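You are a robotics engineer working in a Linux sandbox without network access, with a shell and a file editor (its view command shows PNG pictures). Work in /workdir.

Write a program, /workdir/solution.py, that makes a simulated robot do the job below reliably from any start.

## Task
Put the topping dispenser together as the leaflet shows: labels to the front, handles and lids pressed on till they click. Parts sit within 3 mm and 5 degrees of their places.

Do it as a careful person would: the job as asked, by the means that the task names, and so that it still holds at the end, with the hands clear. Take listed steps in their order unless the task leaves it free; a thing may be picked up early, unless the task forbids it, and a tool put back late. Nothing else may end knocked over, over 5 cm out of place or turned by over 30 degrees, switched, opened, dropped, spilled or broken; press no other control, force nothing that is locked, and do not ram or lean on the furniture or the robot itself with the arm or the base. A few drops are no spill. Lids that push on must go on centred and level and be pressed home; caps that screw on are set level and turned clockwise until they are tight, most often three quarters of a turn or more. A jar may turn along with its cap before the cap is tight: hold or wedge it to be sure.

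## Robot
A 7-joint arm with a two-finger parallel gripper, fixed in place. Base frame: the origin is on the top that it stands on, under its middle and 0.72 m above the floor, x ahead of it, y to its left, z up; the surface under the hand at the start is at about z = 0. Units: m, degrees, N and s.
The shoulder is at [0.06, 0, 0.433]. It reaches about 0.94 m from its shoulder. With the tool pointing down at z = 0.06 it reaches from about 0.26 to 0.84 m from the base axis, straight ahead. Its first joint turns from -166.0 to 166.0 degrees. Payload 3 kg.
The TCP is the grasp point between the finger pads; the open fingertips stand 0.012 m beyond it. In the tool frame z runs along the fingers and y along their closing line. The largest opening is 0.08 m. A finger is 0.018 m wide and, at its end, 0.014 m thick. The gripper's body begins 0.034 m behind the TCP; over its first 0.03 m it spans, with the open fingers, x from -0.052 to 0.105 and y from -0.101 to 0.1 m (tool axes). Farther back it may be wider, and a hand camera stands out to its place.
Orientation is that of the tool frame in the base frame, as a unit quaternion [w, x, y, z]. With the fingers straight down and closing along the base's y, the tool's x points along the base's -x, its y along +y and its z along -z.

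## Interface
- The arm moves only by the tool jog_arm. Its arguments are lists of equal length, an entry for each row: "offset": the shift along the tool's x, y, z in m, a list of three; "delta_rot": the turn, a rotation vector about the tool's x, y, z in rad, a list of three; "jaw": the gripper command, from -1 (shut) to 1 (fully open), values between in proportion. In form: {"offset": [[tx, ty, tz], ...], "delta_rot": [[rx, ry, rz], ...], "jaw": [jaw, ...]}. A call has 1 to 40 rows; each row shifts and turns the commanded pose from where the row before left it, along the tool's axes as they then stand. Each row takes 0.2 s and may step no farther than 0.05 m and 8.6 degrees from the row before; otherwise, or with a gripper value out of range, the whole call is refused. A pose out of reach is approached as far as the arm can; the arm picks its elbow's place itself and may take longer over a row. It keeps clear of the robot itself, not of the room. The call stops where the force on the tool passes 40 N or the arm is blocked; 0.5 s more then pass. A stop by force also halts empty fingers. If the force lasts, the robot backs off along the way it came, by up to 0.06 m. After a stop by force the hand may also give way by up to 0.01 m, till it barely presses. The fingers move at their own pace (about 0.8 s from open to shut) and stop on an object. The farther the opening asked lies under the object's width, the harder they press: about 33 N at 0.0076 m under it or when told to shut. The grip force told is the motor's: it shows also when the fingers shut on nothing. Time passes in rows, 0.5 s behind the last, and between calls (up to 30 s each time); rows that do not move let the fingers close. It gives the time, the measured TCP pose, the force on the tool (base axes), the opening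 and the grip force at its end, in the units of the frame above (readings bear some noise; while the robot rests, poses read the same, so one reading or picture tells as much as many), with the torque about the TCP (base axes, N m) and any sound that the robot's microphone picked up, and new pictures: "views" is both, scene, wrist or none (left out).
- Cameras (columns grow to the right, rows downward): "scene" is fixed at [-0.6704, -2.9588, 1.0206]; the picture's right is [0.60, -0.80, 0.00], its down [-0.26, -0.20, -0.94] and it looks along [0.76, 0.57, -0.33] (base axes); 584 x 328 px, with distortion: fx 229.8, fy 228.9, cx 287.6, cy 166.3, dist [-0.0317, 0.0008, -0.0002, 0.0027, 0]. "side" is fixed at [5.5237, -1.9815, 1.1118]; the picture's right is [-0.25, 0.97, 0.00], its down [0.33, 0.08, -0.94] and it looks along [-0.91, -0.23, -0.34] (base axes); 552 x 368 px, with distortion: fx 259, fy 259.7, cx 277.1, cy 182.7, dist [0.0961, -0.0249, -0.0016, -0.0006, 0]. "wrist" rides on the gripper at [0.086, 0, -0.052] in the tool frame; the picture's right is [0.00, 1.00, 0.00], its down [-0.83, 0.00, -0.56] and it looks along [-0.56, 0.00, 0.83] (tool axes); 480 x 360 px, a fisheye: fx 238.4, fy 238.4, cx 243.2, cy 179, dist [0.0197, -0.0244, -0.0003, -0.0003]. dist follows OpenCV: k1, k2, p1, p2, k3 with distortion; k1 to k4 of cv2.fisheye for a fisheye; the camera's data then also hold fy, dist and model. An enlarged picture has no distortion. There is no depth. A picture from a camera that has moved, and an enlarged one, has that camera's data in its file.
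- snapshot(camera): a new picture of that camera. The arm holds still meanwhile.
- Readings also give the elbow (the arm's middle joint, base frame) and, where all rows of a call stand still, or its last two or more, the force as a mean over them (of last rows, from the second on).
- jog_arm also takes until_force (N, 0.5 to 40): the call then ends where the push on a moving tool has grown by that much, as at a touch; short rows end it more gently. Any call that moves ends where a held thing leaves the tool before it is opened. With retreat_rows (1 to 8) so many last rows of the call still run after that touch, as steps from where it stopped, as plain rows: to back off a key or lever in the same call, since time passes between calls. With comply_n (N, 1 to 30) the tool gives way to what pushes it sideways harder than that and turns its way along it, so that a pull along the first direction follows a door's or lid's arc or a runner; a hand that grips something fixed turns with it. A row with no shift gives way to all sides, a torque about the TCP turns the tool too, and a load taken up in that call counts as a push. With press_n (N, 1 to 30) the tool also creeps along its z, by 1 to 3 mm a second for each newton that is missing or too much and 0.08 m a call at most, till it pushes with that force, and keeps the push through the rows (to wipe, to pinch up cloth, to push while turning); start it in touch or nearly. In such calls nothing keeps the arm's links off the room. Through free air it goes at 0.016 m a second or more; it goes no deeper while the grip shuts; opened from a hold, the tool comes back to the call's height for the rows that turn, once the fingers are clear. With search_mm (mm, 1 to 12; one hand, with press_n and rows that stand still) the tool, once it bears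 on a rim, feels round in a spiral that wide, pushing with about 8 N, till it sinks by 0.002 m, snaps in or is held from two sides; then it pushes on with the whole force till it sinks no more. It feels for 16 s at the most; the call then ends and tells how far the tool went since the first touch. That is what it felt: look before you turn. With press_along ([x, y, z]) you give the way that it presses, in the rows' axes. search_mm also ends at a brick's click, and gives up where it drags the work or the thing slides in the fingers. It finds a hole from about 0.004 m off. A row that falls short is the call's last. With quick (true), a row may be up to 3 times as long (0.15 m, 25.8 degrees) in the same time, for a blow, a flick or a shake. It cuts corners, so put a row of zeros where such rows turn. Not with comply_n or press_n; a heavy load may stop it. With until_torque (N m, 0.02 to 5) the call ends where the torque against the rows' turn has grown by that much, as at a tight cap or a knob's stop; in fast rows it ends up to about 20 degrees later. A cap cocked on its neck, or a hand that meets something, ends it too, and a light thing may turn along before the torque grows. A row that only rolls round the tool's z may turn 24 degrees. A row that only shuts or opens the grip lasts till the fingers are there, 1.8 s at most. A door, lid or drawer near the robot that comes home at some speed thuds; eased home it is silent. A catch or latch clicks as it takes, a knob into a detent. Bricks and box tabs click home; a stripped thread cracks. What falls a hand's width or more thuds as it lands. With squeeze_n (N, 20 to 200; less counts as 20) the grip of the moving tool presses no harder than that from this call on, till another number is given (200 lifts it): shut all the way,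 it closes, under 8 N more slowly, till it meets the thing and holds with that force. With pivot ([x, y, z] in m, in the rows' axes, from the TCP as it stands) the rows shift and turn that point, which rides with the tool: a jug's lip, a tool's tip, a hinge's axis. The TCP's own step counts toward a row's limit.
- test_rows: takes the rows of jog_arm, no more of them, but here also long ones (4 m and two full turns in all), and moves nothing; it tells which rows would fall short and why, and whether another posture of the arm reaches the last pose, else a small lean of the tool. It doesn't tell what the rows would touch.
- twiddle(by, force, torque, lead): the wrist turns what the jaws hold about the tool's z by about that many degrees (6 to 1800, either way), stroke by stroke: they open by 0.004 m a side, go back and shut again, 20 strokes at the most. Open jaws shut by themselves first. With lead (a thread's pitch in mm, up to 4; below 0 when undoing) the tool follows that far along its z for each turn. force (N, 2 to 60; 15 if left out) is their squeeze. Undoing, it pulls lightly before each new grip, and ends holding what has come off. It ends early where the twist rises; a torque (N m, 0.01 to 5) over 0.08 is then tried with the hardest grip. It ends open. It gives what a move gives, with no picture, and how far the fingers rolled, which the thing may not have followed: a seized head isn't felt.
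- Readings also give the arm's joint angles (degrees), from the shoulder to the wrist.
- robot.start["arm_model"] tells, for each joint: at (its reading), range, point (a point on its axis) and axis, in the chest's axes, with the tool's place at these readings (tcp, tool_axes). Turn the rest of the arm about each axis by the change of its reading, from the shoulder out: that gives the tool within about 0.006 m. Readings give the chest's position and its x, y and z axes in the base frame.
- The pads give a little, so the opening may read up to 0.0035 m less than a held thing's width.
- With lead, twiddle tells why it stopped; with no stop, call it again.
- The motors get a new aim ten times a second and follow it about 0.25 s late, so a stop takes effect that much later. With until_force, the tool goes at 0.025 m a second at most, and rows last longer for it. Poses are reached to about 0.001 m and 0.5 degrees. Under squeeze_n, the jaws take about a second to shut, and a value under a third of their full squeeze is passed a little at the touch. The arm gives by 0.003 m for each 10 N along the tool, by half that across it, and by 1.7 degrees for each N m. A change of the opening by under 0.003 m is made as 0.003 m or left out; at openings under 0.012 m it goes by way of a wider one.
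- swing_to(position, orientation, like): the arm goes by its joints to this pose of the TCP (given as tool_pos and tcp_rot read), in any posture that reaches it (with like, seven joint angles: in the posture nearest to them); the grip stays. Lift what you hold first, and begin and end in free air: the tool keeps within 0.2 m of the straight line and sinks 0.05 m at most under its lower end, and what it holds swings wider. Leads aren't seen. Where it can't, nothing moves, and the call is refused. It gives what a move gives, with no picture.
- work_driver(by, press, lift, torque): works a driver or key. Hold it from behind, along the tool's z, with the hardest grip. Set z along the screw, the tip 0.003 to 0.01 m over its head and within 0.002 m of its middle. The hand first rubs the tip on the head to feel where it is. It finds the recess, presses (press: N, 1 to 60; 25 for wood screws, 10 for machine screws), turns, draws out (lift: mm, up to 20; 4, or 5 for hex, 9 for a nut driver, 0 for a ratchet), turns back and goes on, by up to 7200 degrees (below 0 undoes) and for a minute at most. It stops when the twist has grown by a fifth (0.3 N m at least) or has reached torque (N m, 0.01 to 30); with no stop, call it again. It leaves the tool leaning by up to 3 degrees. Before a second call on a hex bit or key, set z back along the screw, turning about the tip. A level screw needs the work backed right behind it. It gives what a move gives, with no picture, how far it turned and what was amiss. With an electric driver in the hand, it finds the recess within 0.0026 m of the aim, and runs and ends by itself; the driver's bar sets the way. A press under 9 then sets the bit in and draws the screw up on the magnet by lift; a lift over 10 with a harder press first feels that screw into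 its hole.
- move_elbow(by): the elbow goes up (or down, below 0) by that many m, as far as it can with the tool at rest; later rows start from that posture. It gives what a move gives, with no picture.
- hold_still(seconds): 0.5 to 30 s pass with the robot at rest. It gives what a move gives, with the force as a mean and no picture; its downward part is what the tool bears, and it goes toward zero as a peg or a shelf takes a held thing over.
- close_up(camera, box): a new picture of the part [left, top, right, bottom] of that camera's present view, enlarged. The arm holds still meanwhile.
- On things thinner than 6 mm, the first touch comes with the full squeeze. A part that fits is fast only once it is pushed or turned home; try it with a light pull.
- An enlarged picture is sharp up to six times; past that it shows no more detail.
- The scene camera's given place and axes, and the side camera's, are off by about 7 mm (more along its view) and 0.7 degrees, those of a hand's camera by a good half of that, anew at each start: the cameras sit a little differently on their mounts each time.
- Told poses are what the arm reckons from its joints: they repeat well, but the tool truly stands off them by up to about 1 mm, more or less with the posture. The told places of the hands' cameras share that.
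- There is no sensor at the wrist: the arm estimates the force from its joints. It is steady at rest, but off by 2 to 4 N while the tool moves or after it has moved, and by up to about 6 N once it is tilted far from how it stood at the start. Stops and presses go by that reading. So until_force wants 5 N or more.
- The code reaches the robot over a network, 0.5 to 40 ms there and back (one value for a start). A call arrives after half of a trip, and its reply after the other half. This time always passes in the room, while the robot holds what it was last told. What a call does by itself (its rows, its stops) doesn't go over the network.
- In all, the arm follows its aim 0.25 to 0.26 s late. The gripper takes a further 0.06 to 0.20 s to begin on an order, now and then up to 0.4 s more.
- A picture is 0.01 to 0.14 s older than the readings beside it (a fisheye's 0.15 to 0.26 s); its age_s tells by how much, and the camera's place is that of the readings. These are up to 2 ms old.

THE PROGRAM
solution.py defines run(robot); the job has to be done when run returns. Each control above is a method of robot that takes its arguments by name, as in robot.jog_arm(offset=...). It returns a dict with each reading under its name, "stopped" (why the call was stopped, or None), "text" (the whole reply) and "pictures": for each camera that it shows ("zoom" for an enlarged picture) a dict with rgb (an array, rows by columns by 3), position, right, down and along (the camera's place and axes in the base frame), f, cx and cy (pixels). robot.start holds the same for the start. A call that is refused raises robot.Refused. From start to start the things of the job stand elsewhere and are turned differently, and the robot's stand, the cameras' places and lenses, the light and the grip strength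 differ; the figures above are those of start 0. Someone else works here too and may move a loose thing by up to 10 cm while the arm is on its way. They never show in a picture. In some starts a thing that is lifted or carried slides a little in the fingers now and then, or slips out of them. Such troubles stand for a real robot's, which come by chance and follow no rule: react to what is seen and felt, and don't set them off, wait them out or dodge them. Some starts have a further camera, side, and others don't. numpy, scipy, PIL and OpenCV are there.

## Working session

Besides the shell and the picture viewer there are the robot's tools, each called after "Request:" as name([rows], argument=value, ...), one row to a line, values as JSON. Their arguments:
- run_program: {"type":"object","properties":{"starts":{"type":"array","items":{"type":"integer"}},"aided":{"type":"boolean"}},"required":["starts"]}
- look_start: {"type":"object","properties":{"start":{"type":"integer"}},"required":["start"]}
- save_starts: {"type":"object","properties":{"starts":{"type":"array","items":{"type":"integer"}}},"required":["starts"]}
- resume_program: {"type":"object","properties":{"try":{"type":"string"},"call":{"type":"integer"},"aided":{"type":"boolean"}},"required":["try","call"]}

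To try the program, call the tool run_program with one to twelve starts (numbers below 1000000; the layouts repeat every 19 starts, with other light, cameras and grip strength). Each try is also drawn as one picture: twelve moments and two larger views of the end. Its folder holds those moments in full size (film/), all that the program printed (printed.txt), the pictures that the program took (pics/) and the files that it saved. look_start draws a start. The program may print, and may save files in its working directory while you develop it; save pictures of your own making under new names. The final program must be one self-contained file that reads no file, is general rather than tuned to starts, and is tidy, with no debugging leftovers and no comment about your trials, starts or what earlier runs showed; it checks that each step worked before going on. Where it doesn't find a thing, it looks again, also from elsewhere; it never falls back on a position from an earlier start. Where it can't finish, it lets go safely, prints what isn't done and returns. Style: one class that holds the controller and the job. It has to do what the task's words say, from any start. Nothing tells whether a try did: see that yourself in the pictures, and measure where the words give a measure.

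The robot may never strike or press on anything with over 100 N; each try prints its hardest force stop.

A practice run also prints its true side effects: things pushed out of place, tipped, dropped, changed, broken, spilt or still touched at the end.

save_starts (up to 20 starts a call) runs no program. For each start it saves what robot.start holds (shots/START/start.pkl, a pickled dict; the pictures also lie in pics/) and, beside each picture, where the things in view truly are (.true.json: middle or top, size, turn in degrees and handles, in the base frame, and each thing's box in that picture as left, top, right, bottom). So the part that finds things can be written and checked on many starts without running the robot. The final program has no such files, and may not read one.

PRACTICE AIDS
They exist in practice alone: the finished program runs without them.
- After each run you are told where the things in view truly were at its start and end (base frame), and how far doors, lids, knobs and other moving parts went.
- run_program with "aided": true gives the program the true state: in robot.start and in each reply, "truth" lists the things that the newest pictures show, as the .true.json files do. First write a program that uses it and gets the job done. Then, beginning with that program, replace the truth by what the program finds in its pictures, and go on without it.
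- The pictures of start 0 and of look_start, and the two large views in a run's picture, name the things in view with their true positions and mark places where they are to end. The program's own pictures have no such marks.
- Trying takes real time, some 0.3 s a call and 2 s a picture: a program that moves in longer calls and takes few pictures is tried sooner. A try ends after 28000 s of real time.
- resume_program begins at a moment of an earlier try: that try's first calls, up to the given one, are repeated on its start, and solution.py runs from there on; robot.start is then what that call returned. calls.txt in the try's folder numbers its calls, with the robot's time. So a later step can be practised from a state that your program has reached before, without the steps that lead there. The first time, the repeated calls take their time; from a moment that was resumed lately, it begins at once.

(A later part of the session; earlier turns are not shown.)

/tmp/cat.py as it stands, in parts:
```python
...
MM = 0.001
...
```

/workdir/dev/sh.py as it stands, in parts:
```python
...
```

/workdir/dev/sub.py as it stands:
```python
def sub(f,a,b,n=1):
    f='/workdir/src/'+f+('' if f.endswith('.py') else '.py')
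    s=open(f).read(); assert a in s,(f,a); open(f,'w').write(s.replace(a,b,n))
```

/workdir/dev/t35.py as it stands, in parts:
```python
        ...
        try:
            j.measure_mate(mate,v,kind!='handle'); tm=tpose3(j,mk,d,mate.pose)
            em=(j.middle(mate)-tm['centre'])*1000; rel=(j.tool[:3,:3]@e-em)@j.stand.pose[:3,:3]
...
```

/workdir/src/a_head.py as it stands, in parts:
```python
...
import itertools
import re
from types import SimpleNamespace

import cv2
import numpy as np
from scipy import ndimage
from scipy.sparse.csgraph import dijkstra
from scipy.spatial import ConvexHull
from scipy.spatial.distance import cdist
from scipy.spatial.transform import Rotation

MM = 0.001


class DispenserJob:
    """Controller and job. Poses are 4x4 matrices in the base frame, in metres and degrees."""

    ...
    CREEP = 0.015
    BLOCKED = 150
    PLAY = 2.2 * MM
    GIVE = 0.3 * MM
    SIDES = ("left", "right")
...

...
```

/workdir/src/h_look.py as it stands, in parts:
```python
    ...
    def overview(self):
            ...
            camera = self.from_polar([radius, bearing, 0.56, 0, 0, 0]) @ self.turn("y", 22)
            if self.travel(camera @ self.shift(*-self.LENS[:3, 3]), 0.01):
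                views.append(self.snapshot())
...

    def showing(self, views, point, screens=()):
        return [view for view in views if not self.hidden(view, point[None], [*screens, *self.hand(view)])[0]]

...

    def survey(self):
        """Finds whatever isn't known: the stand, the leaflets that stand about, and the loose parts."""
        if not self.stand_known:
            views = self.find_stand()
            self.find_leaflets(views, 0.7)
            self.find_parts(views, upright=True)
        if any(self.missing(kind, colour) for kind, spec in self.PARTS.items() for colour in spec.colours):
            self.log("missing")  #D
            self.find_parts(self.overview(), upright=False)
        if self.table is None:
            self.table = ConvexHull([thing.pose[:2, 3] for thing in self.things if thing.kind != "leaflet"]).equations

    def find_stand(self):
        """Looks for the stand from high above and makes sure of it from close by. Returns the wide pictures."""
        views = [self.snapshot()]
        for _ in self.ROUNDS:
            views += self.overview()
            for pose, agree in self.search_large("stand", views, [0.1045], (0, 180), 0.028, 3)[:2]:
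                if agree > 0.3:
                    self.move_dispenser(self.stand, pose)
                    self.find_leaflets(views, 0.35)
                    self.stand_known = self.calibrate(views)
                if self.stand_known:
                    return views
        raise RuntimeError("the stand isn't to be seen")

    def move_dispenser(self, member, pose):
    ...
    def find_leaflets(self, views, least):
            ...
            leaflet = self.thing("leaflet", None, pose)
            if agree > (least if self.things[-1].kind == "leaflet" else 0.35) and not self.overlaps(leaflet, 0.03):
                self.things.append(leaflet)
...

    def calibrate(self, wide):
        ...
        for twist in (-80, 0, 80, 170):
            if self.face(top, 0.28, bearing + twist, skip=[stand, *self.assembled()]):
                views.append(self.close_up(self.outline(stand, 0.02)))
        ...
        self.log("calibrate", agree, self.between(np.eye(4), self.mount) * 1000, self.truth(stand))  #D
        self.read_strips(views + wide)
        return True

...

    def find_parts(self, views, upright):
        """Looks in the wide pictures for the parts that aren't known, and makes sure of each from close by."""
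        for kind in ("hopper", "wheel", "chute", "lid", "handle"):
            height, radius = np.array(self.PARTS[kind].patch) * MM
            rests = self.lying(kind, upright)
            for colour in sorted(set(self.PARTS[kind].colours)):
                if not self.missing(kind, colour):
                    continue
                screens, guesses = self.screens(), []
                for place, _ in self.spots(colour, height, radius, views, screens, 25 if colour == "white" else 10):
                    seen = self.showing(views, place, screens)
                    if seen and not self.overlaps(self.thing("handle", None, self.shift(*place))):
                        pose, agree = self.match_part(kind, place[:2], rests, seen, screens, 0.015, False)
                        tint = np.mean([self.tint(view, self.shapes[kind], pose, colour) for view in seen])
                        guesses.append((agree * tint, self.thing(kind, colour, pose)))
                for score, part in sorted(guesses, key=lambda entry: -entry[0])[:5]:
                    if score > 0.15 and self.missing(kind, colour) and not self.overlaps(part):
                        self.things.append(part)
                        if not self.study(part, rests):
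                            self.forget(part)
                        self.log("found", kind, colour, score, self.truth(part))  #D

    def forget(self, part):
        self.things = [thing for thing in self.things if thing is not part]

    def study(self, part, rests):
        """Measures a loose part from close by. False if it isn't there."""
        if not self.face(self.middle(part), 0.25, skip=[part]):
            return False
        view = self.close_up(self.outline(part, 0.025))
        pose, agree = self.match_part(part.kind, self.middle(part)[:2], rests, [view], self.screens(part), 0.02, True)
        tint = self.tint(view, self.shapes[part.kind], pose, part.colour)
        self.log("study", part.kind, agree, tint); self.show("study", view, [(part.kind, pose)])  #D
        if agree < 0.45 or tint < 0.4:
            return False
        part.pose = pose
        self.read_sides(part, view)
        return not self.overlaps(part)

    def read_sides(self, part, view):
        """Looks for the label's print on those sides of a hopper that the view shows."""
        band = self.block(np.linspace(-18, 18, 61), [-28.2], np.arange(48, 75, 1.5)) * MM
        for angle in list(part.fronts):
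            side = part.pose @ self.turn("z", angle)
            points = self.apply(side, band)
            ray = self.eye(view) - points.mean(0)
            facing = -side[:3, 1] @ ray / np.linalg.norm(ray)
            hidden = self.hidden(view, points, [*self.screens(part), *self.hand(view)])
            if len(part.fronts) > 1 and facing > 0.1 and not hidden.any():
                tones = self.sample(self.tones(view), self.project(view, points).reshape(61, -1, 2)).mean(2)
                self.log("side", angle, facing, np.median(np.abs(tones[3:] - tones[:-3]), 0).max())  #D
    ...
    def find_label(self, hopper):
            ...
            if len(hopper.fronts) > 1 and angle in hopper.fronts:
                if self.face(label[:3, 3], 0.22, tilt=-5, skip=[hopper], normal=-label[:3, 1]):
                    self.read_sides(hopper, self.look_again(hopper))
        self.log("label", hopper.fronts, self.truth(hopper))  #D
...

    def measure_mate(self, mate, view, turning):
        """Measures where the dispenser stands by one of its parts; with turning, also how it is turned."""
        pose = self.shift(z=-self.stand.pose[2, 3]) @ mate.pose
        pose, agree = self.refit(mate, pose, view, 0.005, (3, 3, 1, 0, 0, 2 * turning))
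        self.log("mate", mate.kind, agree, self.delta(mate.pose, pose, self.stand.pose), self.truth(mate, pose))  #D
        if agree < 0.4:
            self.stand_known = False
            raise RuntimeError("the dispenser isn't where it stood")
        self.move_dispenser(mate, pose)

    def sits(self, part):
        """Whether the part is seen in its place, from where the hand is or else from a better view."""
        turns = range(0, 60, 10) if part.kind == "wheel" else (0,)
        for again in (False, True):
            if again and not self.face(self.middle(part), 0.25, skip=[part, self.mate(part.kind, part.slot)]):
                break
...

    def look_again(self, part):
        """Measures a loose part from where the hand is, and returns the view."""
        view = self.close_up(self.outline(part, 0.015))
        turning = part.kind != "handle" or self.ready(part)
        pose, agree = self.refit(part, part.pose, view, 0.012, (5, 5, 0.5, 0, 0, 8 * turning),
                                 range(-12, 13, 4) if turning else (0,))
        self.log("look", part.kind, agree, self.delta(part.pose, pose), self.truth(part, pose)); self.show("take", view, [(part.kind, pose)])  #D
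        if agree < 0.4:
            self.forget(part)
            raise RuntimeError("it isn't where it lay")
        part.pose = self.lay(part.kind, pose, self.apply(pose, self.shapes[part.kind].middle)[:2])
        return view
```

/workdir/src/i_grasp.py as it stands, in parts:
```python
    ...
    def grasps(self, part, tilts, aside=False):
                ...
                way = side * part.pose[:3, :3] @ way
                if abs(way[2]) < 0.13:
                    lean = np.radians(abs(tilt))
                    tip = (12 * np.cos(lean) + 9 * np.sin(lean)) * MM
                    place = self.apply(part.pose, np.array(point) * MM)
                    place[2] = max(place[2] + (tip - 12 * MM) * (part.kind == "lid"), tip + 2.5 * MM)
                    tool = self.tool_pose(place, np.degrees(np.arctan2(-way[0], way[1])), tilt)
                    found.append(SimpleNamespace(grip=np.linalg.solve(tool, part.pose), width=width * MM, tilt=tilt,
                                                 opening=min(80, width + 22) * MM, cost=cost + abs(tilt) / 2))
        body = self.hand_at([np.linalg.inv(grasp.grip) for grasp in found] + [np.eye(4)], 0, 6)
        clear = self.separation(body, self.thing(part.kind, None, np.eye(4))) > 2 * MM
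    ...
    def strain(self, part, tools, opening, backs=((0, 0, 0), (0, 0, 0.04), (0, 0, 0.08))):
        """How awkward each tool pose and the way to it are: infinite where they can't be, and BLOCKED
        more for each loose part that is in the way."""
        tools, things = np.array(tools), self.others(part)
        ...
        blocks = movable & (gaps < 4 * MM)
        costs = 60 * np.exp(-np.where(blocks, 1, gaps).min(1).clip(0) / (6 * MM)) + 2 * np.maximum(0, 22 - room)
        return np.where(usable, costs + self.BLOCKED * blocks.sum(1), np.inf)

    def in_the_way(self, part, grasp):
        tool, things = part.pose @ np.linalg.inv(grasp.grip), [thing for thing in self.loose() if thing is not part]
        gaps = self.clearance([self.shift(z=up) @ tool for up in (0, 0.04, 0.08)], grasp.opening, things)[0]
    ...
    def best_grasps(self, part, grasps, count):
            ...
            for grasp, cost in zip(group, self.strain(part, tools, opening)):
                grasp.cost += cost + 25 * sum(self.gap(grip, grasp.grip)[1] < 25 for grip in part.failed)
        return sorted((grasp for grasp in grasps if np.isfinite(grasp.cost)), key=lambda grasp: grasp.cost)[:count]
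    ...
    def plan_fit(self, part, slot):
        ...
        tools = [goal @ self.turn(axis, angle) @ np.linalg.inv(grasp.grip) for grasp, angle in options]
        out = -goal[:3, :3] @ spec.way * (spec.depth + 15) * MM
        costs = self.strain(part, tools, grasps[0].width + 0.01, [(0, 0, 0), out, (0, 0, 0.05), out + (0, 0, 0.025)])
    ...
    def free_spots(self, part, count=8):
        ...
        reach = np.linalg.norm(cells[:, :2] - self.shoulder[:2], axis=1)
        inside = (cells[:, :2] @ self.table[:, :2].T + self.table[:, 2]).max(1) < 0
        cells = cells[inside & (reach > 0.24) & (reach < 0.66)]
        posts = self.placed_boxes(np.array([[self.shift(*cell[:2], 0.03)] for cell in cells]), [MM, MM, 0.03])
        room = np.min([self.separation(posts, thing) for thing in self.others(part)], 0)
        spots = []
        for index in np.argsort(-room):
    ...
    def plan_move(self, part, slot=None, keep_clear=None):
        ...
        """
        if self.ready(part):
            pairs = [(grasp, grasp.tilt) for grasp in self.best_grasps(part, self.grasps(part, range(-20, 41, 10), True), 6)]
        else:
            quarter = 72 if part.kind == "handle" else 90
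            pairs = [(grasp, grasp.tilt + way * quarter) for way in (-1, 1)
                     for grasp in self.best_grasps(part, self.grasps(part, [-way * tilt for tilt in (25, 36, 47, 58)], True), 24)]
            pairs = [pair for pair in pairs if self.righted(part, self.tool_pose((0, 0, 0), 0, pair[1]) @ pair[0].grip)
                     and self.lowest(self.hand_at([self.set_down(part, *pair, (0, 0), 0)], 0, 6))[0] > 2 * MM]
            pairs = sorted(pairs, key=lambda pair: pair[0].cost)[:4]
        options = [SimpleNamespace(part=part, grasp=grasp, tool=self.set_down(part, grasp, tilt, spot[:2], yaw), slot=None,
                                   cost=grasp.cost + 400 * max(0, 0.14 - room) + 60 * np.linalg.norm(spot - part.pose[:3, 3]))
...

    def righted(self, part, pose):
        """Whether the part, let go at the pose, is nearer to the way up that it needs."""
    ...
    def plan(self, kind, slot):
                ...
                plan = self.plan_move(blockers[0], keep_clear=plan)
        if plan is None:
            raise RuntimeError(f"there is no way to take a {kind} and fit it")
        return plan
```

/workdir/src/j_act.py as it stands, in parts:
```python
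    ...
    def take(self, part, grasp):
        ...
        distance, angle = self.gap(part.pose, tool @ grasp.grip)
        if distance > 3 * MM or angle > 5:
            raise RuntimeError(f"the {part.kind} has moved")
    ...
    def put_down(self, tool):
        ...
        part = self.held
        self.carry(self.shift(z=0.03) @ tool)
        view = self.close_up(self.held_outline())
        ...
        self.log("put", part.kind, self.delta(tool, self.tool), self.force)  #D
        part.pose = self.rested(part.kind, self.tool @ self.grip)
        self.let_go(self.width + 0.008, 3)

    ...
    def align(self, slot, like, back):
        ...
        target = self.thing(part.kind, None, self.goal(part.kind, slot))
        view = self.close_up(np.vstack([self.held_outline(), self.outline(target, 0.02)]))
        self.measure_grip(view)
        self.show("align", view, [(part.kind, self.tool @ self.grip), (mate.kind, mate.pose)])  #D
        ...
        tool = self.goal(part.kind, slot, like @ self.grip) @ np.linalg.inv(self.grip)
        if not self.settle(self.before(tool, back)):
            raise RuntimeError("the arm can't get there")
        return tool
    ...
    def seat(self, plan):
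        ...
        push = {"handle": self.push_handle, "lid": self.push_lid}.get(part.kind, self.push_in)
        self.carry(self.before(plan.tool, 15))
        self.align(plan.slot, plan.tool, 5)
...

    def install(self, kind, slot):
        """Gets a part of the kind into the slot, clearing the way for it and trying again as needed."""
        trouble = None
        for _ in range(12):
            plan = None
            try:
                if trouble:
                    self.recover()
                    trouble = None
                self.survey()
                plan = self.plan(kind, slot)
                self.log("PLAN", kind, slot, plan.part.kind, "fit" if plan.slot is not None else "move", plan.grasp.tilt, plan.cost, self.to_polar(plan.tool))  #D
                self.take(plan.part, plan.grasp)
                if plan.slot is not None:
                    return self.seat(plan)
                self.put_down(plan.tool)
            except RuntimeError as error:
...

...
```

```bash
cd /workdir && python3 - <<'E'
import sys,re; sys.path.insert(0,'dev')
from sub import sub
def rep(f,name,new):
    """replace method `name` in file f"""
    p='/workdir/src/'+f+'.py'; s=open(p).read()
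    m=re.search(r'(    @\w+\n)?    def %s\(.*?(?=\n\n    (?:@|def |# -)|\n\n\ndef |\Z)'%name,s,re.S); assert m,name
    tail='\n' if m.end()==len(s) else ''
    open(p,'w').write(s[:m.start()]+new.strip('\n')+tail+s[m.end():])
open('dev/sub.py','a').write('''
import re
def rep(f,name,new):
    p='/workdir/src/'+f+'.py'; s=open(p).read()
    m=re.search(r'(    @\\w+\\n)?    def %s\\(.*?(?=\\n\\n    (?:@|def |# -)|\\n\\n\\ndef |\\Z)'%name,s,re.S); assert m,name
    tail='\\n' if m.end()==len(s) else ''
    open(p,'w').write(s[:m.start()]+new.strip('\\n')+tail+s[m.end():])
''')
sub('h_look','self.travel(camera @ self.shift(*-self.LENS[:3, 3]), 0.01)','self.travel(camera @ self.shift(*-self.LENS[:3, 3]))')
sub('h_look','''    def showing(self''','''    def look_round(self, place):
        """Wide pictures of a place on the table from three sides."""
        bearing = self.to_polar(self.shift(*place) @ self.DOWN)[1]
        return [self.snapshot() for twist in (-70, 30, 130) if self.face(place, bearing + twist)]

    def showing(self''')
rep('h_look','survey','''
    def survey(self):
        """Finds whatever isn't known: the stand, the leaflets that stand about, and the loose parts."""
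        if not self.stand_known:
            views = self.find_stand()
            self.find_leaflets(views, 0.7)
            self.find_parts(views, upright=True)
        if self.lost_at is not None:
            views = self.look_round(self.lost_at)
            for part in self.loose():
                if np.linalg.norm(self.middle(part) - self.lost_at) < 0.2 and self.gone(part, views):
                    self.forget(part)
            self.lost_at, self.searches = None, len(self.ROUNDS)
            self.find_parts(views, upright=False)
        while self.searches and any(self.missing(kind) for kind in self.PARTS):
            self.log("missing", [(kind, self.missing(kind)) for kind in self.PARTS if self.missing(kind)])  #D
            self.searches -= 1
            self.find_parts(self.overview(), upright=False)

    def gone(self, part, views):
        """Whether the wide pictures show that the part no longer lies where it did."""
        screens = self.screens(part)
        seen = self.showing(views, self.middle(part), screens)
        if seen: self.log("still", part.kind, len(seen), self.fit(self.shapes[part.kind], part.pose, seen, (1, 1, 0, 0, 0, 2), screens, (2, 1.5))[1])  #D
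        return bool(seen) and self.fit(self.shapes[part.kind], part.pose, seen, (1, 1, 0, 0, 0, 2), screens, (2, 1.5))[1] < 0.4
''')
sub('h_look','self.face(top, 0.28, bearing + twist,','self.face(top, bearing + twist,')
sub('h_look','''        self.read_strips(views + wide)
        return True''','''        self.table += list(self.apply(pose, shape.corners)[:, :2])
        self.read_strips(views + wide)
        return True''')
rep('h_look','overlaps','''
    def overlaps(self, part, depth=12 * MM):
        """Whether the part would lie inside something else."""
        boxes = self.boxes(part.kind, [part.pose])
        depths = [-self.separation(boxes, thing)[0] for thing in self.others(part)]
        return max(depths[1:]) > depth or depths[0] > 0.03 and part.kind != "leaflet"
''')
rep('h_look','missing','''
    def missing(self, kind):
        """The colours of those parts of the kind that aren't known."""
        colours = list(self.PARTS[kind].colours)
        for thing in self.things:
            if thing.kind == kind:
                colours.remove(thing.colour)
        return colours
''')
rep('h_look','find_parts','''
    def find_parts(self, views, upright):
        """Looks in the wide pictures for the parts that aren't known, and makes sure of each from close by."""
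        for kind in ("hopper", "wheel", "chute", "lid", "handle") if views else ():
            height, radius = np.array(self.PARTS[kind].patch) * MM
            rests = self.lying(kind, upright)
            for colour in sorted(set(self.missing(kind))):
                screens, guesses = self.screens(), []
                for place, _ in self.spots(colour, height, radius, views, screens, 25 if colour == "white" else 10):
                    seen = self.showing(views, place, screens)
                    if seen and not self.overlaps(self.thing("handle", None, self.shift(*place))):
                        pose, agree = self.match_part(kind, place[:2], rests, seen, screens, 0.015, False)
                        tint = np.mean([self.tint(view, self.shapes[kind], pose, colour) for view in seen])
                        guesses.append((agree * tint, self.thing(kind, colour, pose)))
                for score, part in sorted(guesses, key=lambda entry: -entry[0])[:5]:
                    if score > 0.15 and colour in self.missing(kind) and not self.overlaps(part, 0.02):
                        if self.study(part, rests):
                            self.things.append(part)
                            self.table.append(self.middle(part)[:2])
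                        self.log("found" if self.things[-1] is part else "not found", kind, colour, score, self.middle(part), self.truth(part))  #D
''')
rep('h_look','forget','''
    def forget(self, part):
        """Takes the part off the map, to be looked for again."""
        self.things = [thing for thing in self.things if thing is not part]
        self.lost_at = np.r_[self.middle(part)[:2], 0.02]
''')
rep('h_look','study','''
    def study(self, part, rests):
        """Measures a loose part from close by, and from a second side if in doubt. False if it isn't there."""
        shape, screens, views, yaw = self.shapes[part.kind], self.screens(part), [], None
        for least in (0.62, 0.45):
            if self.face(self.middle(part), yaw, skip=[part]):
                views.append(self.close_up(self.outline(part, 0.025)))
            if not views:
                break
            part.pose, agree = self.match_part(part.kind, self.middle(part)[:2], rests, views, screens, 0.02, True)
            if len(views) > 1:
                pose, better = self.shake(shape, part.pose, agree, views, (5, 5, 5, 10, 10, 10), screens)
                self.log("leaning", agree, better, self.delta(part.pose, pose))  #D
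                if better > agree + 0.1:
                    part.pose, agree, part.leaning = pose, better - 0.05, True
            tint = np.mean([self.tint(view, shape, part.pose, part.colour) for view in views])
            self.log("study", part.kind, agree, tint); self.show("study", views[-1], [(part.kind, part.pose)])  #D
            if agree < 0.28 or tint < 0.4:
                break
            if agree > least:
                self.read_sides(part, views[-1])
                return not self.overlaps(part)
            yaw = self.to_polar(self.tool)[[1, 3]].sum() + 120
        return False
''')
sub('h_look','self.face(label[:3, 3], 0.22, tilt=-5,','self.face(label[:3, 3], tilt=-5,')
sub('h_look','self.face(self.middle(part), 0.25, skip=[part, self.mate','self.face(self.middle(part), skip=[part, self.mate')
rep('h_look','look_again','''
    def look_again(self, part):
        """Measures a loose part from where the hand is, and returns the view."""
        view = self.close_up(self.outline(part, 0.015))
        turning = part.kind != "handle" or self.ready(part)
        spread = (5, 5, 2, 3, 3, 8) if part.leaning else (5, 5, 0.5, 0, 0, 8 * turning)
        pose, agree = self.refit(part, part.pose, view, 0.012, spread, range(-12, 13, 4) if turning else (0,))
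        self.log("look", part.kind, agree, self.delta(part.pose, pose), self.truth(part, pose)); self.show("take", view, [(part.kind, pose)])  #D
        if agree < 0.4:
            self.forget(part)
            raise RuntimeError("it isn't where it lay")
        part.pose = pose if part.leaning else self.lay(part.kind, pose, self.apply(pose, self.shapes[part.kind].middle)[:2])
        return view
''')
rep('h_look','measure_mate','''
    def measure_mate(self, mate, view, turning):
        """Measures where the dispenser stands by one of its parts; with turning, also how it is turned."""
        expected = self.shift(z=-self.stand.pose[2, 3]) @ mate.pose
        pose, agree = self.fit(self.shapes[mate.kind], expected, [view], (1, 1, 0.7, 0, 0, turning), self.screens(mate),
                               (5, 3, 2, 1.5, 1.5))
        moved, better = self.refit(mate, expected, view, 0.005, (3, 3, 1, 0, 0, 2 * turning))
        self.log("mate", mate.kind, agree, self.delta(mate.pose, pose, self.stand.pose), better, self.delta(mate.pose, moved, self.stand.pose), self.truth(mate, pose))  #D
        if better > agree + 0.08:
            pose, agree = moved, better
        if agree < 0.4:
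            self.stand_known = False
            raise RuntimeError("the dispenser isn't where it stood")
        self.move_dispenser(mate, pose)
''')
E
export OMP_NUM_THREADS=1; cd dev; (timeout 550 python3 t35.py handle > /tmp/h.txt 2>&1 &); timeout 550 python3 t35.py chute > /tmp/c.txt 2>&1; sleep 5; cat /tmp/h.txt /tmp/c.txt
```

```text
handle 022_10 42 1 [-1.   0.5  0.4] tilt 15 18 0.78 rel [nan nan nan]
handle 022_10 47 1 [0.6 0.8 0.4] tilt 0 0 0.82 rel [-1.2 -7.9 -0.4]
handle 022_14 40 1 [-7.8  1.2  3.7] tilt 17 18 0.53 rel [nan nan nan]
handle 022_7 50 1 [0.6 0.6 0.9] tilt 15 18 0.81 rel [nan nan nan]
handle 022_8 71 2 [ 0.6 -0.8  1.1] tilt 1 1 0.82 rel [ 0.3 -1.8 -1. ]
handle 115 median [ 0.62 -0.08  0.35  0.15  0.8  -0.09 -0.45 -0.34  0.61] 
 mad [0.4  0.43 0.42 0.29 0.04 0.34 0.34 0.41 0.09]
chute 022_14 20 2 [ 2.7  0.2 -3. ] tilt 2 0 0.53 rel [-1.9 -0.9  3.7]
chute 67 median [ 0.16 -0.04  0.32  0.26  0.81 -0.09 -0.31  0.55  1.23] 
 mad [0.36 0.39 0.4  0.09 0.03 0.3  0.3  0.43 0.06]
```

```bash
cd /workdir && grep -B6 -A12 "pic 47" runs/022_start10/log.txt | cut -c1-200; python3 dev/sh.py 500 3 022_10:47 022_10:48 022_14:20
```

```text
 654  480    pic 45
 661  492 look handle 0.675 [0.1 0.4 -0.8 0 0 0.3] T[-0.4 -0.3 -0.7] y0.1 t90
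 661  492    pic 46
 663  493 width 0.0308 [-0.67 -0.23 0.2]
 664  495 carry [5.00 5.00 5.00 5.00 5.00 5.00 5.00 5.00 5.00 5.00 5.00 5.00 5.00 5.00 6.00 8.00 11.00 12.00 13.00 14.00 14.00 14.00 14.00 15.00 17.00 17.00 17.00 15.00 13.00]
 676  503 grip handle 0.48 [-1.10 0.4 1.20 -0 2.60 -0] 0.823 [0.5 0.7 1.10 0 0.5 0] T[-1.10 -0.6 -0.4] y0.3 t90
 676  503    pic 47
 676  503 mate chute 0.749 [-2.30 -3.10 0 0 0 0] T[-4.10 -1.50 -0.1] y1.0 t0
 685  509 grip handle 0.849 [-0.4 -0.1 0.1 0 -0.1 0] 0.85 [-0.4 -0.1 0.1 0 -0.1 0] T[0.4 -0.5 -1.00] y0.2 t90
 685  509    pic 48
 685  509 mate chute 0.843 [0.6 0.1 -0 0 0 0] T[-4.20 -0.9 -0.1] y1.0 t0
 696  517   * snap stopped in row 10: the force on the tool changed by as much as was asked; the commanded po [2.20 2.90 -0.9]
 696  517 push 3.25 [-0.2 -3.30 0.9 -0.1 -0 -0.1] [2.20 2.90 -0.9] snap T[0.1 -0.8 -0.1] y-0.2 t90 rel[50.10 -37.70 131.00] -180
 714  527 seated handle 0.774 [-0.1 -2.40 -0.4 0.2 -0.1 0] T[-2.00 -0.7 0] y-0.0 t90 rel[50.00 -38.70 130.00] -180
 714  527    pic 49
 714  527 label (0) T[0.3 -0.9 -1.10] y-0.1 t0
 714  527 PLAN hopper 0 hopper fit 10 5.01 [0.306 31.12 0.231 -28.12 -0 10.00]
 716  530 astray 35.45 (4.10 1.40 35.30 151.00 9.00 36.70 -151.00)
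 722  539 look hopper 0.834 [-0.7 -0.2 0.1 0 0 0] T[-0.4 -1.20 -1.10] y-0.1 t0
```

View /tmp/a.png

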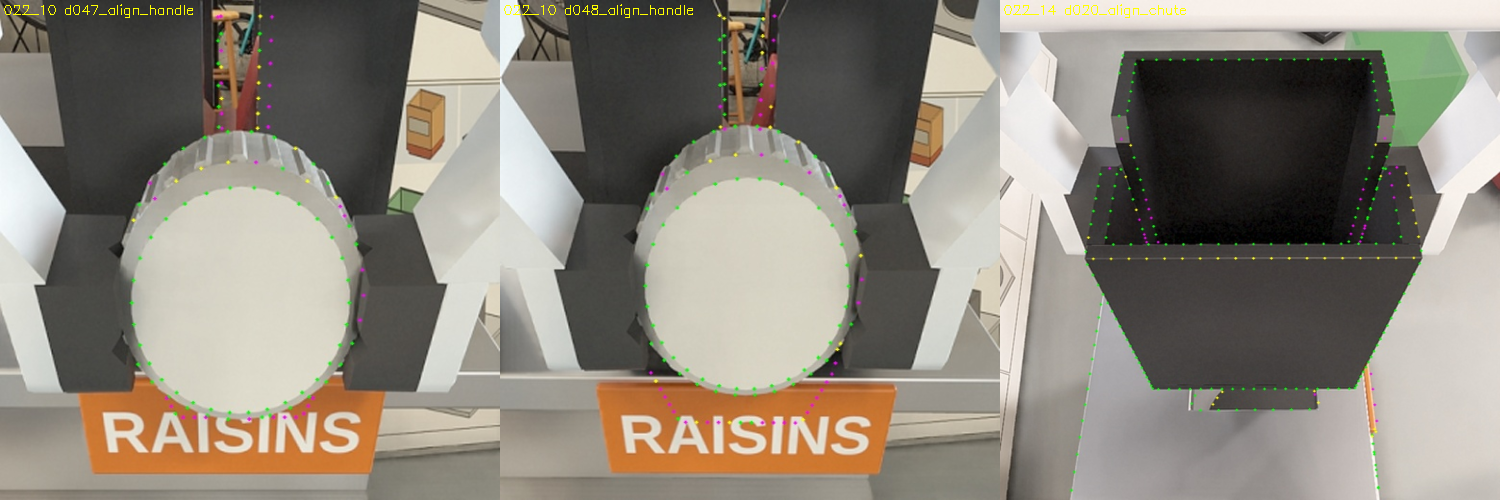

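```bash
cd /workdir/dev && export OMP_NUM_THREADS=1 && cat > t39.py <<'E'
from ih import *
Job.log=lambda self,*a:print(*a)
ims=[]
for r,n in (('022_10',47),('022_10',48)):
    j,v,d=rstate(r,n)
    mk,mp=d['items'][1]; mate=min((u for u in j.things if u.kind==mk),key=lambda u:np.abs(u.pose-mp).sum())
    tm=tpose3(j,mk,d,mate.pose); print((j.middle(mate)-tm['centre'])*1000@j.stand.pose[:3,:3], tm['yaw'], np.degrees(np.arctan2(mate.pose[1,0],mate.pose[0,0])))
    j.measure_mate(mate,v,False)
    print((j.middle(mate)-tm['centre'])*1000@j.stand.pose[:3,:3])
    ims.append(draw(j,v,[(j.shapes[mk],mate.pose)],1.5,j.screens(mate)))
sheet(ims,'/tmp/a.png',2,600)
E
python3 t39.py; grep " mate " ../runs/022_start10/log.txt | cut -c1-150
```

```text
[ 1.    7.21 -0.1 ] 92.0 92.99363611643736
mate chute 0.5123617287029909 0 0.5120462822556443 0 0
[ 0.34  7.38 -0.1 ]
[-1.3   4.15 -0.1 ] 92.0 92.99363611643736
mate chute 0.8114553535926161 0 0.8110893692142437 0 0
[-0.81  0.34  0.18]
 309  150 mate stand 0.87 [0.2 -0.1 -0.3 0 0 0.2] T[0.6 -0.1 -0.7] y-0.4 t0
 318  156 mate stand 0.872 [0.4 0.5 -1.00 0 0 -0] T[0 0.2 -1.60] y-0.4 t0
 367  203 mate stand 0.668 [-0.7 0 0.7 0 0 -0.4] T[0.1 -0.5 -1.00] y-0.9 t0
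 376  209 mate stand 0.699 [-0.3 0.4 0.3 0 0 -0.1] T[-0.3 -0.8 -0.6] y-1.0 t0
 416  247 mate chute 0.81 [0.9 -1.30 -0.2 0 0 0.7] T[-0 0.1 -0.6] y-0.3 t0
 425  254 mate chute 0.773 [-0 0.2 0.1 0 0 0] T[-0.2 0 -0.5] y-0.3 t0
 470  298 mate chute 0.781 [-0.4 -0.3 -0.1 0 0 -0.7] T[0.5 0.4 -0.7] y0.0 t0
 477  304 mate chute 0.815 [-0 0 -0 0 0 -0] T[0.5 0.4 -0.7] y-0.0 t0
 556  387 mate chute 0.701 [0.2 0.6 0.6 0 0 0] T[-1.90 -0.4 -0.1] y-1.0 t0
 564  393 mate chute 0.672 [0.5 7.10 -0 0 0 0] T[-9.00 -0.2 -0.1] y-1.0 t0
 676  503 mate chute 0.749 [-2.30 -3.10 0 0 0 0] T[-4.10 -1.50 -0.1] y1.0 t0
 685  509 mate chute 0.843 [0.6 0.1 -0 0 0 0] T[-4.20 -0.9 -0.1] y1.0 t0
 741  557 mate chute 0.623 [1.00 4.50 0 0 0 -0.1] T[-5.50 -1.00 -4.10] y-0.1 t8
 750  563 mate chute 0.582 [1.80 -5.70 0.4 0 0 0] T[-2.90 2.00 0.3] y-0.0 t0
 763  572 mate chute 0.853 [-2.10 -3.10 -0.7 0 0 -0.2] T[0.2 0 -0.3] y-0.3 t0
 811  615 mate chute 0.867 [0.1 0.9 -0.1 0 0 0.2] T[0.6 -0 -0.5] y-0.0 t0
 821  621 mate chute 0.85 [0.2 -0 -0.2 0 0 0] T[0.6 0.2 -0.7] y-0.0 t0
 869  664 mate hopper 0.852 [-0.8 0.1 0.4 0 0 -0.4] T[-0.2 -0.4 -0.7] y-0.4 t0
 877  670 mate hopper 0.832 [0.1 -0.3 0 0 0 0] T[0.1 -0.3 -0.6] y-0.4 t0
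 943  726 mate hopper 0.809 [0.7 0.7 -0.2 0 0 0.2] T[0.7 -0.8 -0.8] y-0.2 t0
 952  733 mate hopper 0.886 [-0 0 -0 0 0 0] T[0.7 -0.8 -0.8] y-0.2 t0
```

View /tmp/a.png

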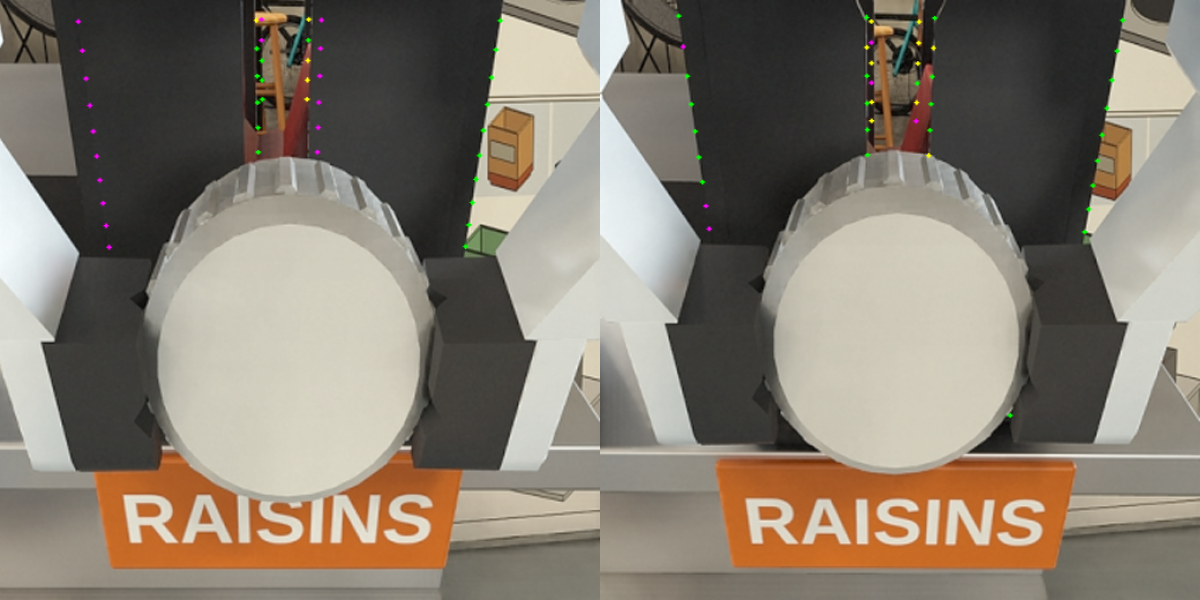

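```bash
cd /workdir && python3 - <<'E'
import sys,re; sys.path.insert(0,'dev')
from sub import sub,rep
sub('i_grasp','''                if abs(way[2]) < 0.13:
                    lean = np.radians(abs(tilt))
                    tip = (12 * np.cos(lean) + 9 * np.sin(lean)) * MM
                    place = self.apply(part.pose, np.array(point) * MM)
                    place[2] = max(place[2] + (tip - 12 * MM) * (part.kind == "lid"), tip + 2.5 * MM)
                    tool = self.tool_pose(place, np.degrees(np.arctan2(-way[0], way[1])), tilt)
                    found.append(SimpleNamespace(grip=np.linalg.solve(tool, part.pose), width=width * MM, tilt=tilt,
                                                 opening=min(80, width + 22) * MM, cost=cost + abs(tilt) / 2))
''','''                if abs(way[2]) < (0.13 if ways is ring else 0.52):
                    opening, lean = min(80, width + 22) * MM, np.radians(abs(tilt))
                    tip = (12 * np.cos(lean) + 9 * np.sin(lean)) * MM
                    place = self.apply(part.pose, np.array(point) * MM)
                    place[2] = max(place[2] + (tip - 12 * MM) * (part.kind == "lid"),
                                   tip + 2.5 * MM + abs(way[2]) * (opening / 2 + 0.015))
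                    tool = (self.shift(*place) @ self.turn("z", np.degrees(np.arctan2(-way[0], way[1])))
                            @ self.turn("x", np.degrees(np.arcsin(way[2]))) @ self.tool_pose((0, 0, 0), 0, tilt))
                    grip = np.linalg.solve(tool, part.pose)
                    end_on = part.kind == "wheel" and grip[0, 3] < -0.01
                    found.append(SimpleNamespace(grip=grip, width=width * MM, tilt=tilt, opening=opening,
                                                 cost=cost + abs(tilt) / 2 + 35 * end_on))
''')
sub('i_grasp','''        costs = 60 * np.exp(-np.where(blocks, 1, gaps).min(1).clip(0) / (6 * MM)) + 2 * np.maximum(0, 22 - room)
''','''        costs = 60 * np.exp(-np.where(blocks, 1, gaps).min(1).clip(0) / (6 * MM)) + 2 * np.maximum(0, 22 - room)
        for failed in self.failed:
            alike = np.einsum("nij,ij->n", tools[:, :3, :3], failed[:3, :3]) > 1 + 2 * np.cos(np.radians(18))
            costs += 50 * alike * (np.linalg.norm(tools[:, :3, 3] - failed[:3, 3], axis=1) < 0.03)
''')
sub('i_grasp','''        """How awkward each tool pose and the way to it are: infinite where they can't be, and BLOCKED
        more for each loose part that is in the way."""''','''        """How awkward each tool pose and the way to it are: infinite where they can't be, more where
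        the like has failed before, and BLOCKED more for each loose part that is in the way."""''')
sub('i_grasp','grasp.cost += cost + 25 * sum(self.gap(grip, grasp.grip)[1] < 25 for grip in part.failed)','grasp.cost += cost')
sub('i_grasp','''        inside = (cells[:, :2] @ self.table[:, :2].T + self.table[:, 2]).max(1) < 0
        cells = cells[inside & (reach > 0.24) & (reach < 0.66)]
''','''        cells = cells[(self.inside(cells) > 0) & (reach > 0.24) & (reach < 0.66)]
''')
sub('i_grasp','''        room = np.min([self.separation(posts, thing) for thing in self.others(part)], 0)
''','''        room = np.min([0.05 + self.inside(cells), *(self.separation(posts, thing) for thing in self.others(part))], 0)
''')
sub('i_grasp','''        if self.ready(part):
            pairs = [(grasp, grasp.tilt) for grasp in self.best_grasps(part, self.grasps(part, range(-20, 41, 10), True), 6)]
        else:
            quarter = 72 if part.kind == "handle" else 90
            pairs = [(grasp, grasp.tilt + way * quarter) for way in (-1, 1)
                     for grasp in self.best_grasps(part, self.grasps(part, [-way * tilt for tilt in (25, 36, 47, 58)], True), 24)]
            pairs = [pair for pair in pairs if self.righted(part, self.tool_pose((0, 0, 0), 0, pair[1]) @ pair[0].grip)
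                     and self.lowest(self.hand_at([self.set_down(part, *pair, (0, 0), 0)], 0, 6))[0] > 2 * MM]
            pairs = sorted(pairs, key=lambda pair: pair[0].cost)[:4]
''','''        pairs = [] if self.ready(part) else self.rightings(part)
        if not pairs or pairs[0][0].cost > self.BLOCKED:
            plain = self.best_grasps(part, self.grasps(part, range(-20, 41, 10), True), 6)
            pairs = [(grasp, grasp.tilt) for grasp in plain if not pairs or grasp.cost < self.BLOCKED] or pairs
''')
sub('i_grasp','''    def righted(self''','''    def rightings(self, part):
        """The easiest grasps, each with the tilt of the tool that turns the part toward the way up that it needs."""
        quarter = 72 if part.kind == "handle" else 90
        pairs = [(grasp, grasp.tilt + way * quarter) for way in (-1, 1)
                 for grasp in self.best_grasps(part, self.grasps(part, -way * np.array([25, 36, 47, 58]), True), 24)]
        pairs = [pair for pair in pairs if self.righted(part, self.tool_pose((0, 0, 0), 0, pair[1]) @ pair[0].grip)
                 and self.lowest(self.hand_at([self.set_down(part, *pair, (0, 0), 0)], 0, 6))[0] > 2 * MM]
        return sorted(pairs, key=lambda pair: pair[0].cost)[:4]

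    def righted(self''')
sub('i_grasp','''        if plan is None:
            raise RuntimeError(f"there is no way''','''        if plan is None:
            for part in parts:
                self.forget(part)
            raise RuntimeError(f"there is no way''')
# j_act
sub('j_act','if distance > 3 * MM or angle > 5:','if distance > 5 * MM or angle > 10:')
sub('j_act','self.carry(self.shift(z=0.03) @ tool)','self.go(self.shift(z=0.03) @ tool)')
sub('j_act','''        part.pose = self.rested(part.kind, self.tool @ self.grip)
''','''        part.pose, part.leaning = self.rested(part.kind, self.tool @ self.grip), False
''')
sub('j_act','self.carry(self.before(plan.tool, 15))','self.go(self.before(plan.tool, self.STANDOFF))')
sub('a_head','''    BLOCKED = 150
''','''    BLOCKED = 150
    STANDOFF = 22
''')
sub('i_grasp','(spec.depth + 15) * MM','(spec.depth + self.STANDOFF) * MM')
sub('j_act','''        view = self.close_up(np.vstack([self.held_outline(), self.outline(target, 0.02)]))
''','''        beside = self.outline(mate, 0.005) if part.kind == "handle" else self.outline(target, 0.02)
        view = self.close_up(np.vstack([self.held_outline(), beside]))
''')
sub('j_act','''        if not self.settle(self.before(tool, back)):
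''','''        if self.gap(tool, like)[1] > 5 and np.isinf(self.strain(part, [tool], self.width + 0.01, [(0, 0, 0)])[0]):
            raise RuntimeError(f"the {part.kind} has slid too far in the fingers")
        if not self.settle(self.before(tool, back)):
''')
rep('j_act','recover','''
    def recover(self, tried=None):
        """Frees the hand after a step toward the tried pose has failed; a part that it holds goes back."""
        self.jog([], rest=4)
        if self.held and not self.holding():
            self.log("DROPPED", self.held.kind, (self.tool @ self.grip)[:3, 3], self.truth(self.held, self.tool @ self.grip))  #D
            self.held.pose = self.tool @ self.grip
            self.forget(self.held)
            self.held = None
        elif tried is not None:
            self.failed.append(tried)
        self.jog(self.line(self.tool, self.shift(z=0.06) @ self.tool, 0.01), rest=2)
        if self.held:
            self.put_down(self.taken_at)
''')
rep('j_act','install','''
    def install(self, kind, slot):
        """Gets a part of the kind into the slot, clearing the way for it and trying again as needed."""
        trouble, tried = None, None
        if self.missing(kind):
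            self.searches = len(self.ROUNDS)
        for _ in range(14):
            try:
                if trouble:
                    self.recover(tried)
                trouble, tried = None, None
                if self.fitted(kind, slot):
                    return
                self.survey()
                plan = self.plan(kind, slot)
                self.log("PLAN", kind, slot, plan.part.kind, "fit" if plan.slot is not None else "move", plan.grasp.tilt, plan.cost, self.to_polar(plan.tool))  #D
                tried = plan.part.pose @ np.linalg.inv(plan.grasp.grip)
                self.take(plan.part, plan.grasp)
                tried = plan.tool
                if plan.slot is None:
                    self.put_down(plan.tool)
                else:
                    self.seat(plan)
            except RuntimeError as error:
                self.log("ERROR", kind, slot, error)  #D
                trouble = error
        if not self.fitted(kind, slot):
            raise trouble or RuntimeError(f"no {kind} could be brought into place")
''')
E
cat > dev/t31.py <<'E'
from t10 import *
for s in ([int(a) for a in sys.argv[1:]] or D):
    j=world(s); j.things=[t for t in j.things if t.pose[2,3]>-0.5]; out=[]; t0=time.time(); tc=[]
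    j.robot.test_rows=lambda **k:{'text':''}
    j.table+=[j.middle(t)[:2] for t in j.loose()]+list(j.apply(j.stand.pose,j.shapes['stand'].corners)[:,:2])
    for k in j.PARTS:
        order=sorted((0,1),key=lambda sl:j.to_polar(j.stand.pose@j.shift(0.1*sl-0.05)@j.DOWN)[0])
        for slot in order:
            for n in range(6):
                keep=list(j.things)
                try: p=j.plan(k,slot)
                except RuntimeError as e:
                    j.things=keep; out.append('FAIL '+k); part=j.loose(k)[0]; part.pose=j.goal(k,slot); part.slot=slot; break
                j.held,j.grip,j.width=p.part,p.grasp.grip,p.grasp.width
                j.tool=j.shift(z=0.02)@p.part.pose@np.linalg.inv(j.grip)
                goal=j.shift(z=0.03)@p.tool if p.slot is None else j.before(p.tool,j.STANDOFF)
                t1=time.time(); w=j.low_way(goal); tc.append(time.time()-t1)
                if w is None: c='NONE(%s)'%('noroute' if j.high_way(goal) is None else 'high')
                else:
                    low=j.lowest(j.boxes(p.part.kind,np.array(w)@j.grip))*100; c='%d:%.0f/%.0f'%(len(w),np.median(low),low.max())
                    rm=j.postures(w)[1]
                    if rm.min()<0: c+='!%d'%(rm<0).sum()
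                j.held=None
                if p.cost>60: c+=' c%.0f'%p.cost
                if p.slot is None:
                    p.part.pose=j.rested(p.part.kind,p.tool@p.grasp.grip); out.append('mv-%s %s'%(p.part.kind[:2],c))
                else:
                    p.part.pose=p.tool@p.grasp.grip; p.part.slot=slot; out.append('%s %s'%(k[:2].upper(),c)); break
            else:
                out.append('LOOP '+k); part=j.loose(k)[0]; part.pose=j.goal(k,slot); part.slot=slot
    print(s,' | '.join(out),'%.0fs %.1f'%(time.time()-t0,max(tc)),flush=True)
E
export OMP_NUM_THREADS=1; cd dev; (timeout 560 python3 t31.py 0 1 2 3 4 5 6 7 8 > /tmp/h.txt 2>&1 &); timeout 560 python3 t31.py 9 10 11 12 13 14 15 16 17 18 > /tmp/c.txt 2>&1; sleep 3; cat /tmp/h.txt /tmp/c.txt
```

```text
0 CH 26:13/13 | CH 28:9/13 | WH 43:13/18 c75 | mv-wh 35:6/11 c109 | WH 55:18/18 c63 | mv-ha 59:10/13 c112 | HA NONE(high) | mv-ha 47:6/11 c113 | HA NONE(high) | HO 25:13/18 | HO 34:12/18 | LI 42:17/27 | LI 57:15/27 13s 0.4
1 CH 23:13/13 | CH 40:7/13 | WH 34:13/18 c64 | mv-ho 18:2/3 | WH 38:11/18 | mv-ha 38:6/9 c126 | HA NONE(high) | mv-ha 35:5/7 c108 | HA 20:11/12 | HO 27:17/18 | HO 39:9/18 | LI 62:6/27 | LI 29:20/27 13s 0.4
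2 CH 38:13/13 | CH 22:13/13 | WH 36:12/18 | mv-wh 8:2/3 c75 | WH 45:12/18 | mv-ha 36:3/7 c129 | HA 32:11/13 | mv-ha 33:2/3 c126 | HA 55:13/15 | HO 28:16/18 | HO 40:13/18 | LI 47:21/27 | LI 46:15/27 12s 0.2
3 CH 44:6/13 | CH 37:13/13 | WH 39:17/18 | mv-ho 36:5/10 | WH 35:10/18 | mv-ha 48:2/2 c121 | HA NONE(high) | mv-ha 45:2/7 c109 | HA 23:8/12 | HO 48:18/18 | HO 45:11/18!3 | LI 50:21/27 | LI 91:13/27 13s 0.5
4 CH 29:13/13 | CH 63:9/13 | WH 32:13/18 | mv-wh 61:13/15 c110 | WH 53:11/18 | mv-ha 48:10/12 c121 | HA NONE(high) | mv-ho 14:2/3 | mv-ha 36:6/11 c106 | HA NONE(high) | HO 34:11/18 | HO 34:18/18 | LI 49:9/27 | LI 38:19/27 14s 0.5
5 CH 52:5/13 | CH 56:7/13 | WH 29:17/18 c69 | mv-wh 37:6/9 c134 | WH 48:15/18 c60 | mv-ha 40:3/6 c115 | HA 13:8/11 | mv-ha 40:2/6 c111 | HA 22:5/11 | HO 43:8/18 | HO 50:4/18 | LI 51:10/27 | LI 41:19/27 14s 0.3
6 CH 32:10/13 | CH 37:13/13 | WH 46:13/18 c69 | mv-wh 17:3/4 c102 | WH 47:13/18 c62 | mv-ha 44:2/2 c135 | HA 52:15/18 c61 | mv-ha 60:2/3 c104 | HA NONE(high) | mv-ho 12:2/3 c96 | HO 30:14/18 | HO 26:17/18 | LI 72:2/27 | LI 62:7/27 14s 0.4
7 CH 35:13/13 | CH 28:13/13 | WH 46:6/18 | mv-wh 41:4/7 c126 | WH 32:13/18 | mv-ha 35:2/5 c105 | HA NONE(high) | mv-ha 44:7/11 c108 | HA 59:9/13 | HO 41:15/18 | HO 42:13/18 | LI 49:14/27 | LI 43:14/27 13s 0.4
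8 CH 24:12/13 | CH 35:6/13 | WH 36:12/18 | mv-wh 32:4/4 c116 | WH 30:14/18 c67 | mv-ha 25:3/4 c101 | HA NONE(high) | mv-ha 35:2/4 c98 | HA 18:5/11 | HO 51:18/18 | HO 46:6/18 | LI 63:2/27 | LI 70:27/27 12s 0.4
9 CH 43:13/13 | CH 49:4/13 | WH 33:11/18 | WH 36:13/18 | mv-ha 24:2/3 c107 | HA 53:11/14 | mv-ha 44:6/7 c127 | HA 56:15/19 | HO 24:15/18 | HO 43:18/18 | LI 55:4/27 | LI 53:15/27 11s 0.2
10 CH 39:6/13 | CH 47:8/13 | WH 40:12/18 c68 | WH 27:14/18 | mv-ha 42:8/13 c145 | HA NONE(high) c62 | mv-ha 27:2/6 c130 | HA 28:6/11 | HO 59:4/18 | HO 58:2/18 | LI 54:13/27 | LI 56:21/29 12s 0.4
11 CH 34:4/13 | CH 26:11/13 | WH 34:12/18 | mv-ho 39:4/7 | WH 33:13/18 | mv-ha 30:2/2 c106 | HA NONE(high) | mv-ha 50:2/3 c112 | HA 42:11/12 | HO 48:18/18 | HO 60:2/18 | LI 47:16/27 | LI 35:17/27 13s 0.4
12 CH 28:13/13 | CH 30:11/13 | WH 51:11/18 c127 | WH 50:15/18 c69 | mv-ha 49:7/9 c118 | HA NONE(high) | mv-ha 35:3/7 c128 | HA NONE(high) | HO 41:10/18 | HO 35:9/18 | LI 55:13/27 | LI 56:13/27 15s 0.4
13 CH 24:9/13 | CH 20:13/13 | WH 44:13/18 | WH 36:17/18 | mv-ha 35:6/8 c117 | HA 16:7/11 | mv-ha 39:5/7 c129 | HA NONE(high) | HO 55:5/18 | HO 68:2/19 | LI 43:21/27 | LI 42:20/27 11s 0.4
14 CH 27:10/13 | CH 20:13/13 | mv-wh 35:6/10 c100 | WH 39:8/18 | mv-wh 26:5/11 c129 | WH 25:15/18 | mv-ha 33:4/6 c116 | HA 23:9/11 | mv-ho 30:2/3 | mv-ha 43:5/7 c104 | HA NONE(high) | HO 52:4/18 | HO 34:9/18 | LI 49:12/27 | LI 65:6/27 17s 0.4
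15 CH 56:6/13 | CH 29:13/13 | mv-wh 31:7/7 c98 | WH 54:13/18 | mv-wh 38:2/3 c78 | WH 39:14/18 | mv-ha 27:2/3 c139 | HA NONE(high) | mv-ha 34:3/9 c115 | HA 25:9/11 | HO 45:6/18 | HO 39:11/18 | LI 55:21/27 | LI 55:11/27 16s 0.4
16 CH 54:12/13 | CH 38:12/13 | WH 44:14/18 | WH 46:15/18 | mv-ha 29:5/7 c121 | HA 39:8/12 | mv-ha 46:6/13 c112 | HA NONE(high) | HO 29:18/18 | HO 22:17/19 | LI 54:10/27 | LI 45:15/27 11s 0.4
17 CH 59:6/13 | CH 40:8/13 | WH 39:13/18 | mv-ho 31:6/7 | WH 32:15/18 | mv-ha 38:5/7 c123 | HA NONE(high) | mv-ha 19:4/5 c120 | HA 22:10/12 | HO 29:13/18 | HO 55:2/18 | LI 48:11/27 | LI 44:20/27 13s 0.4
18 CH 40:13/13 | CH 33:9/13 | WH 43:11/18 c104 | WH 37:13/18 c99 | mv-ha 18:2/3 c184 | HA 43:14/18 c113 | mv-ha 36:5/8 c136 | HA 32:11/12 | HO 51:5/18 | HO 32:18/18 | LI 51:20/27 | LI 50:15/27 13s 0.2
```

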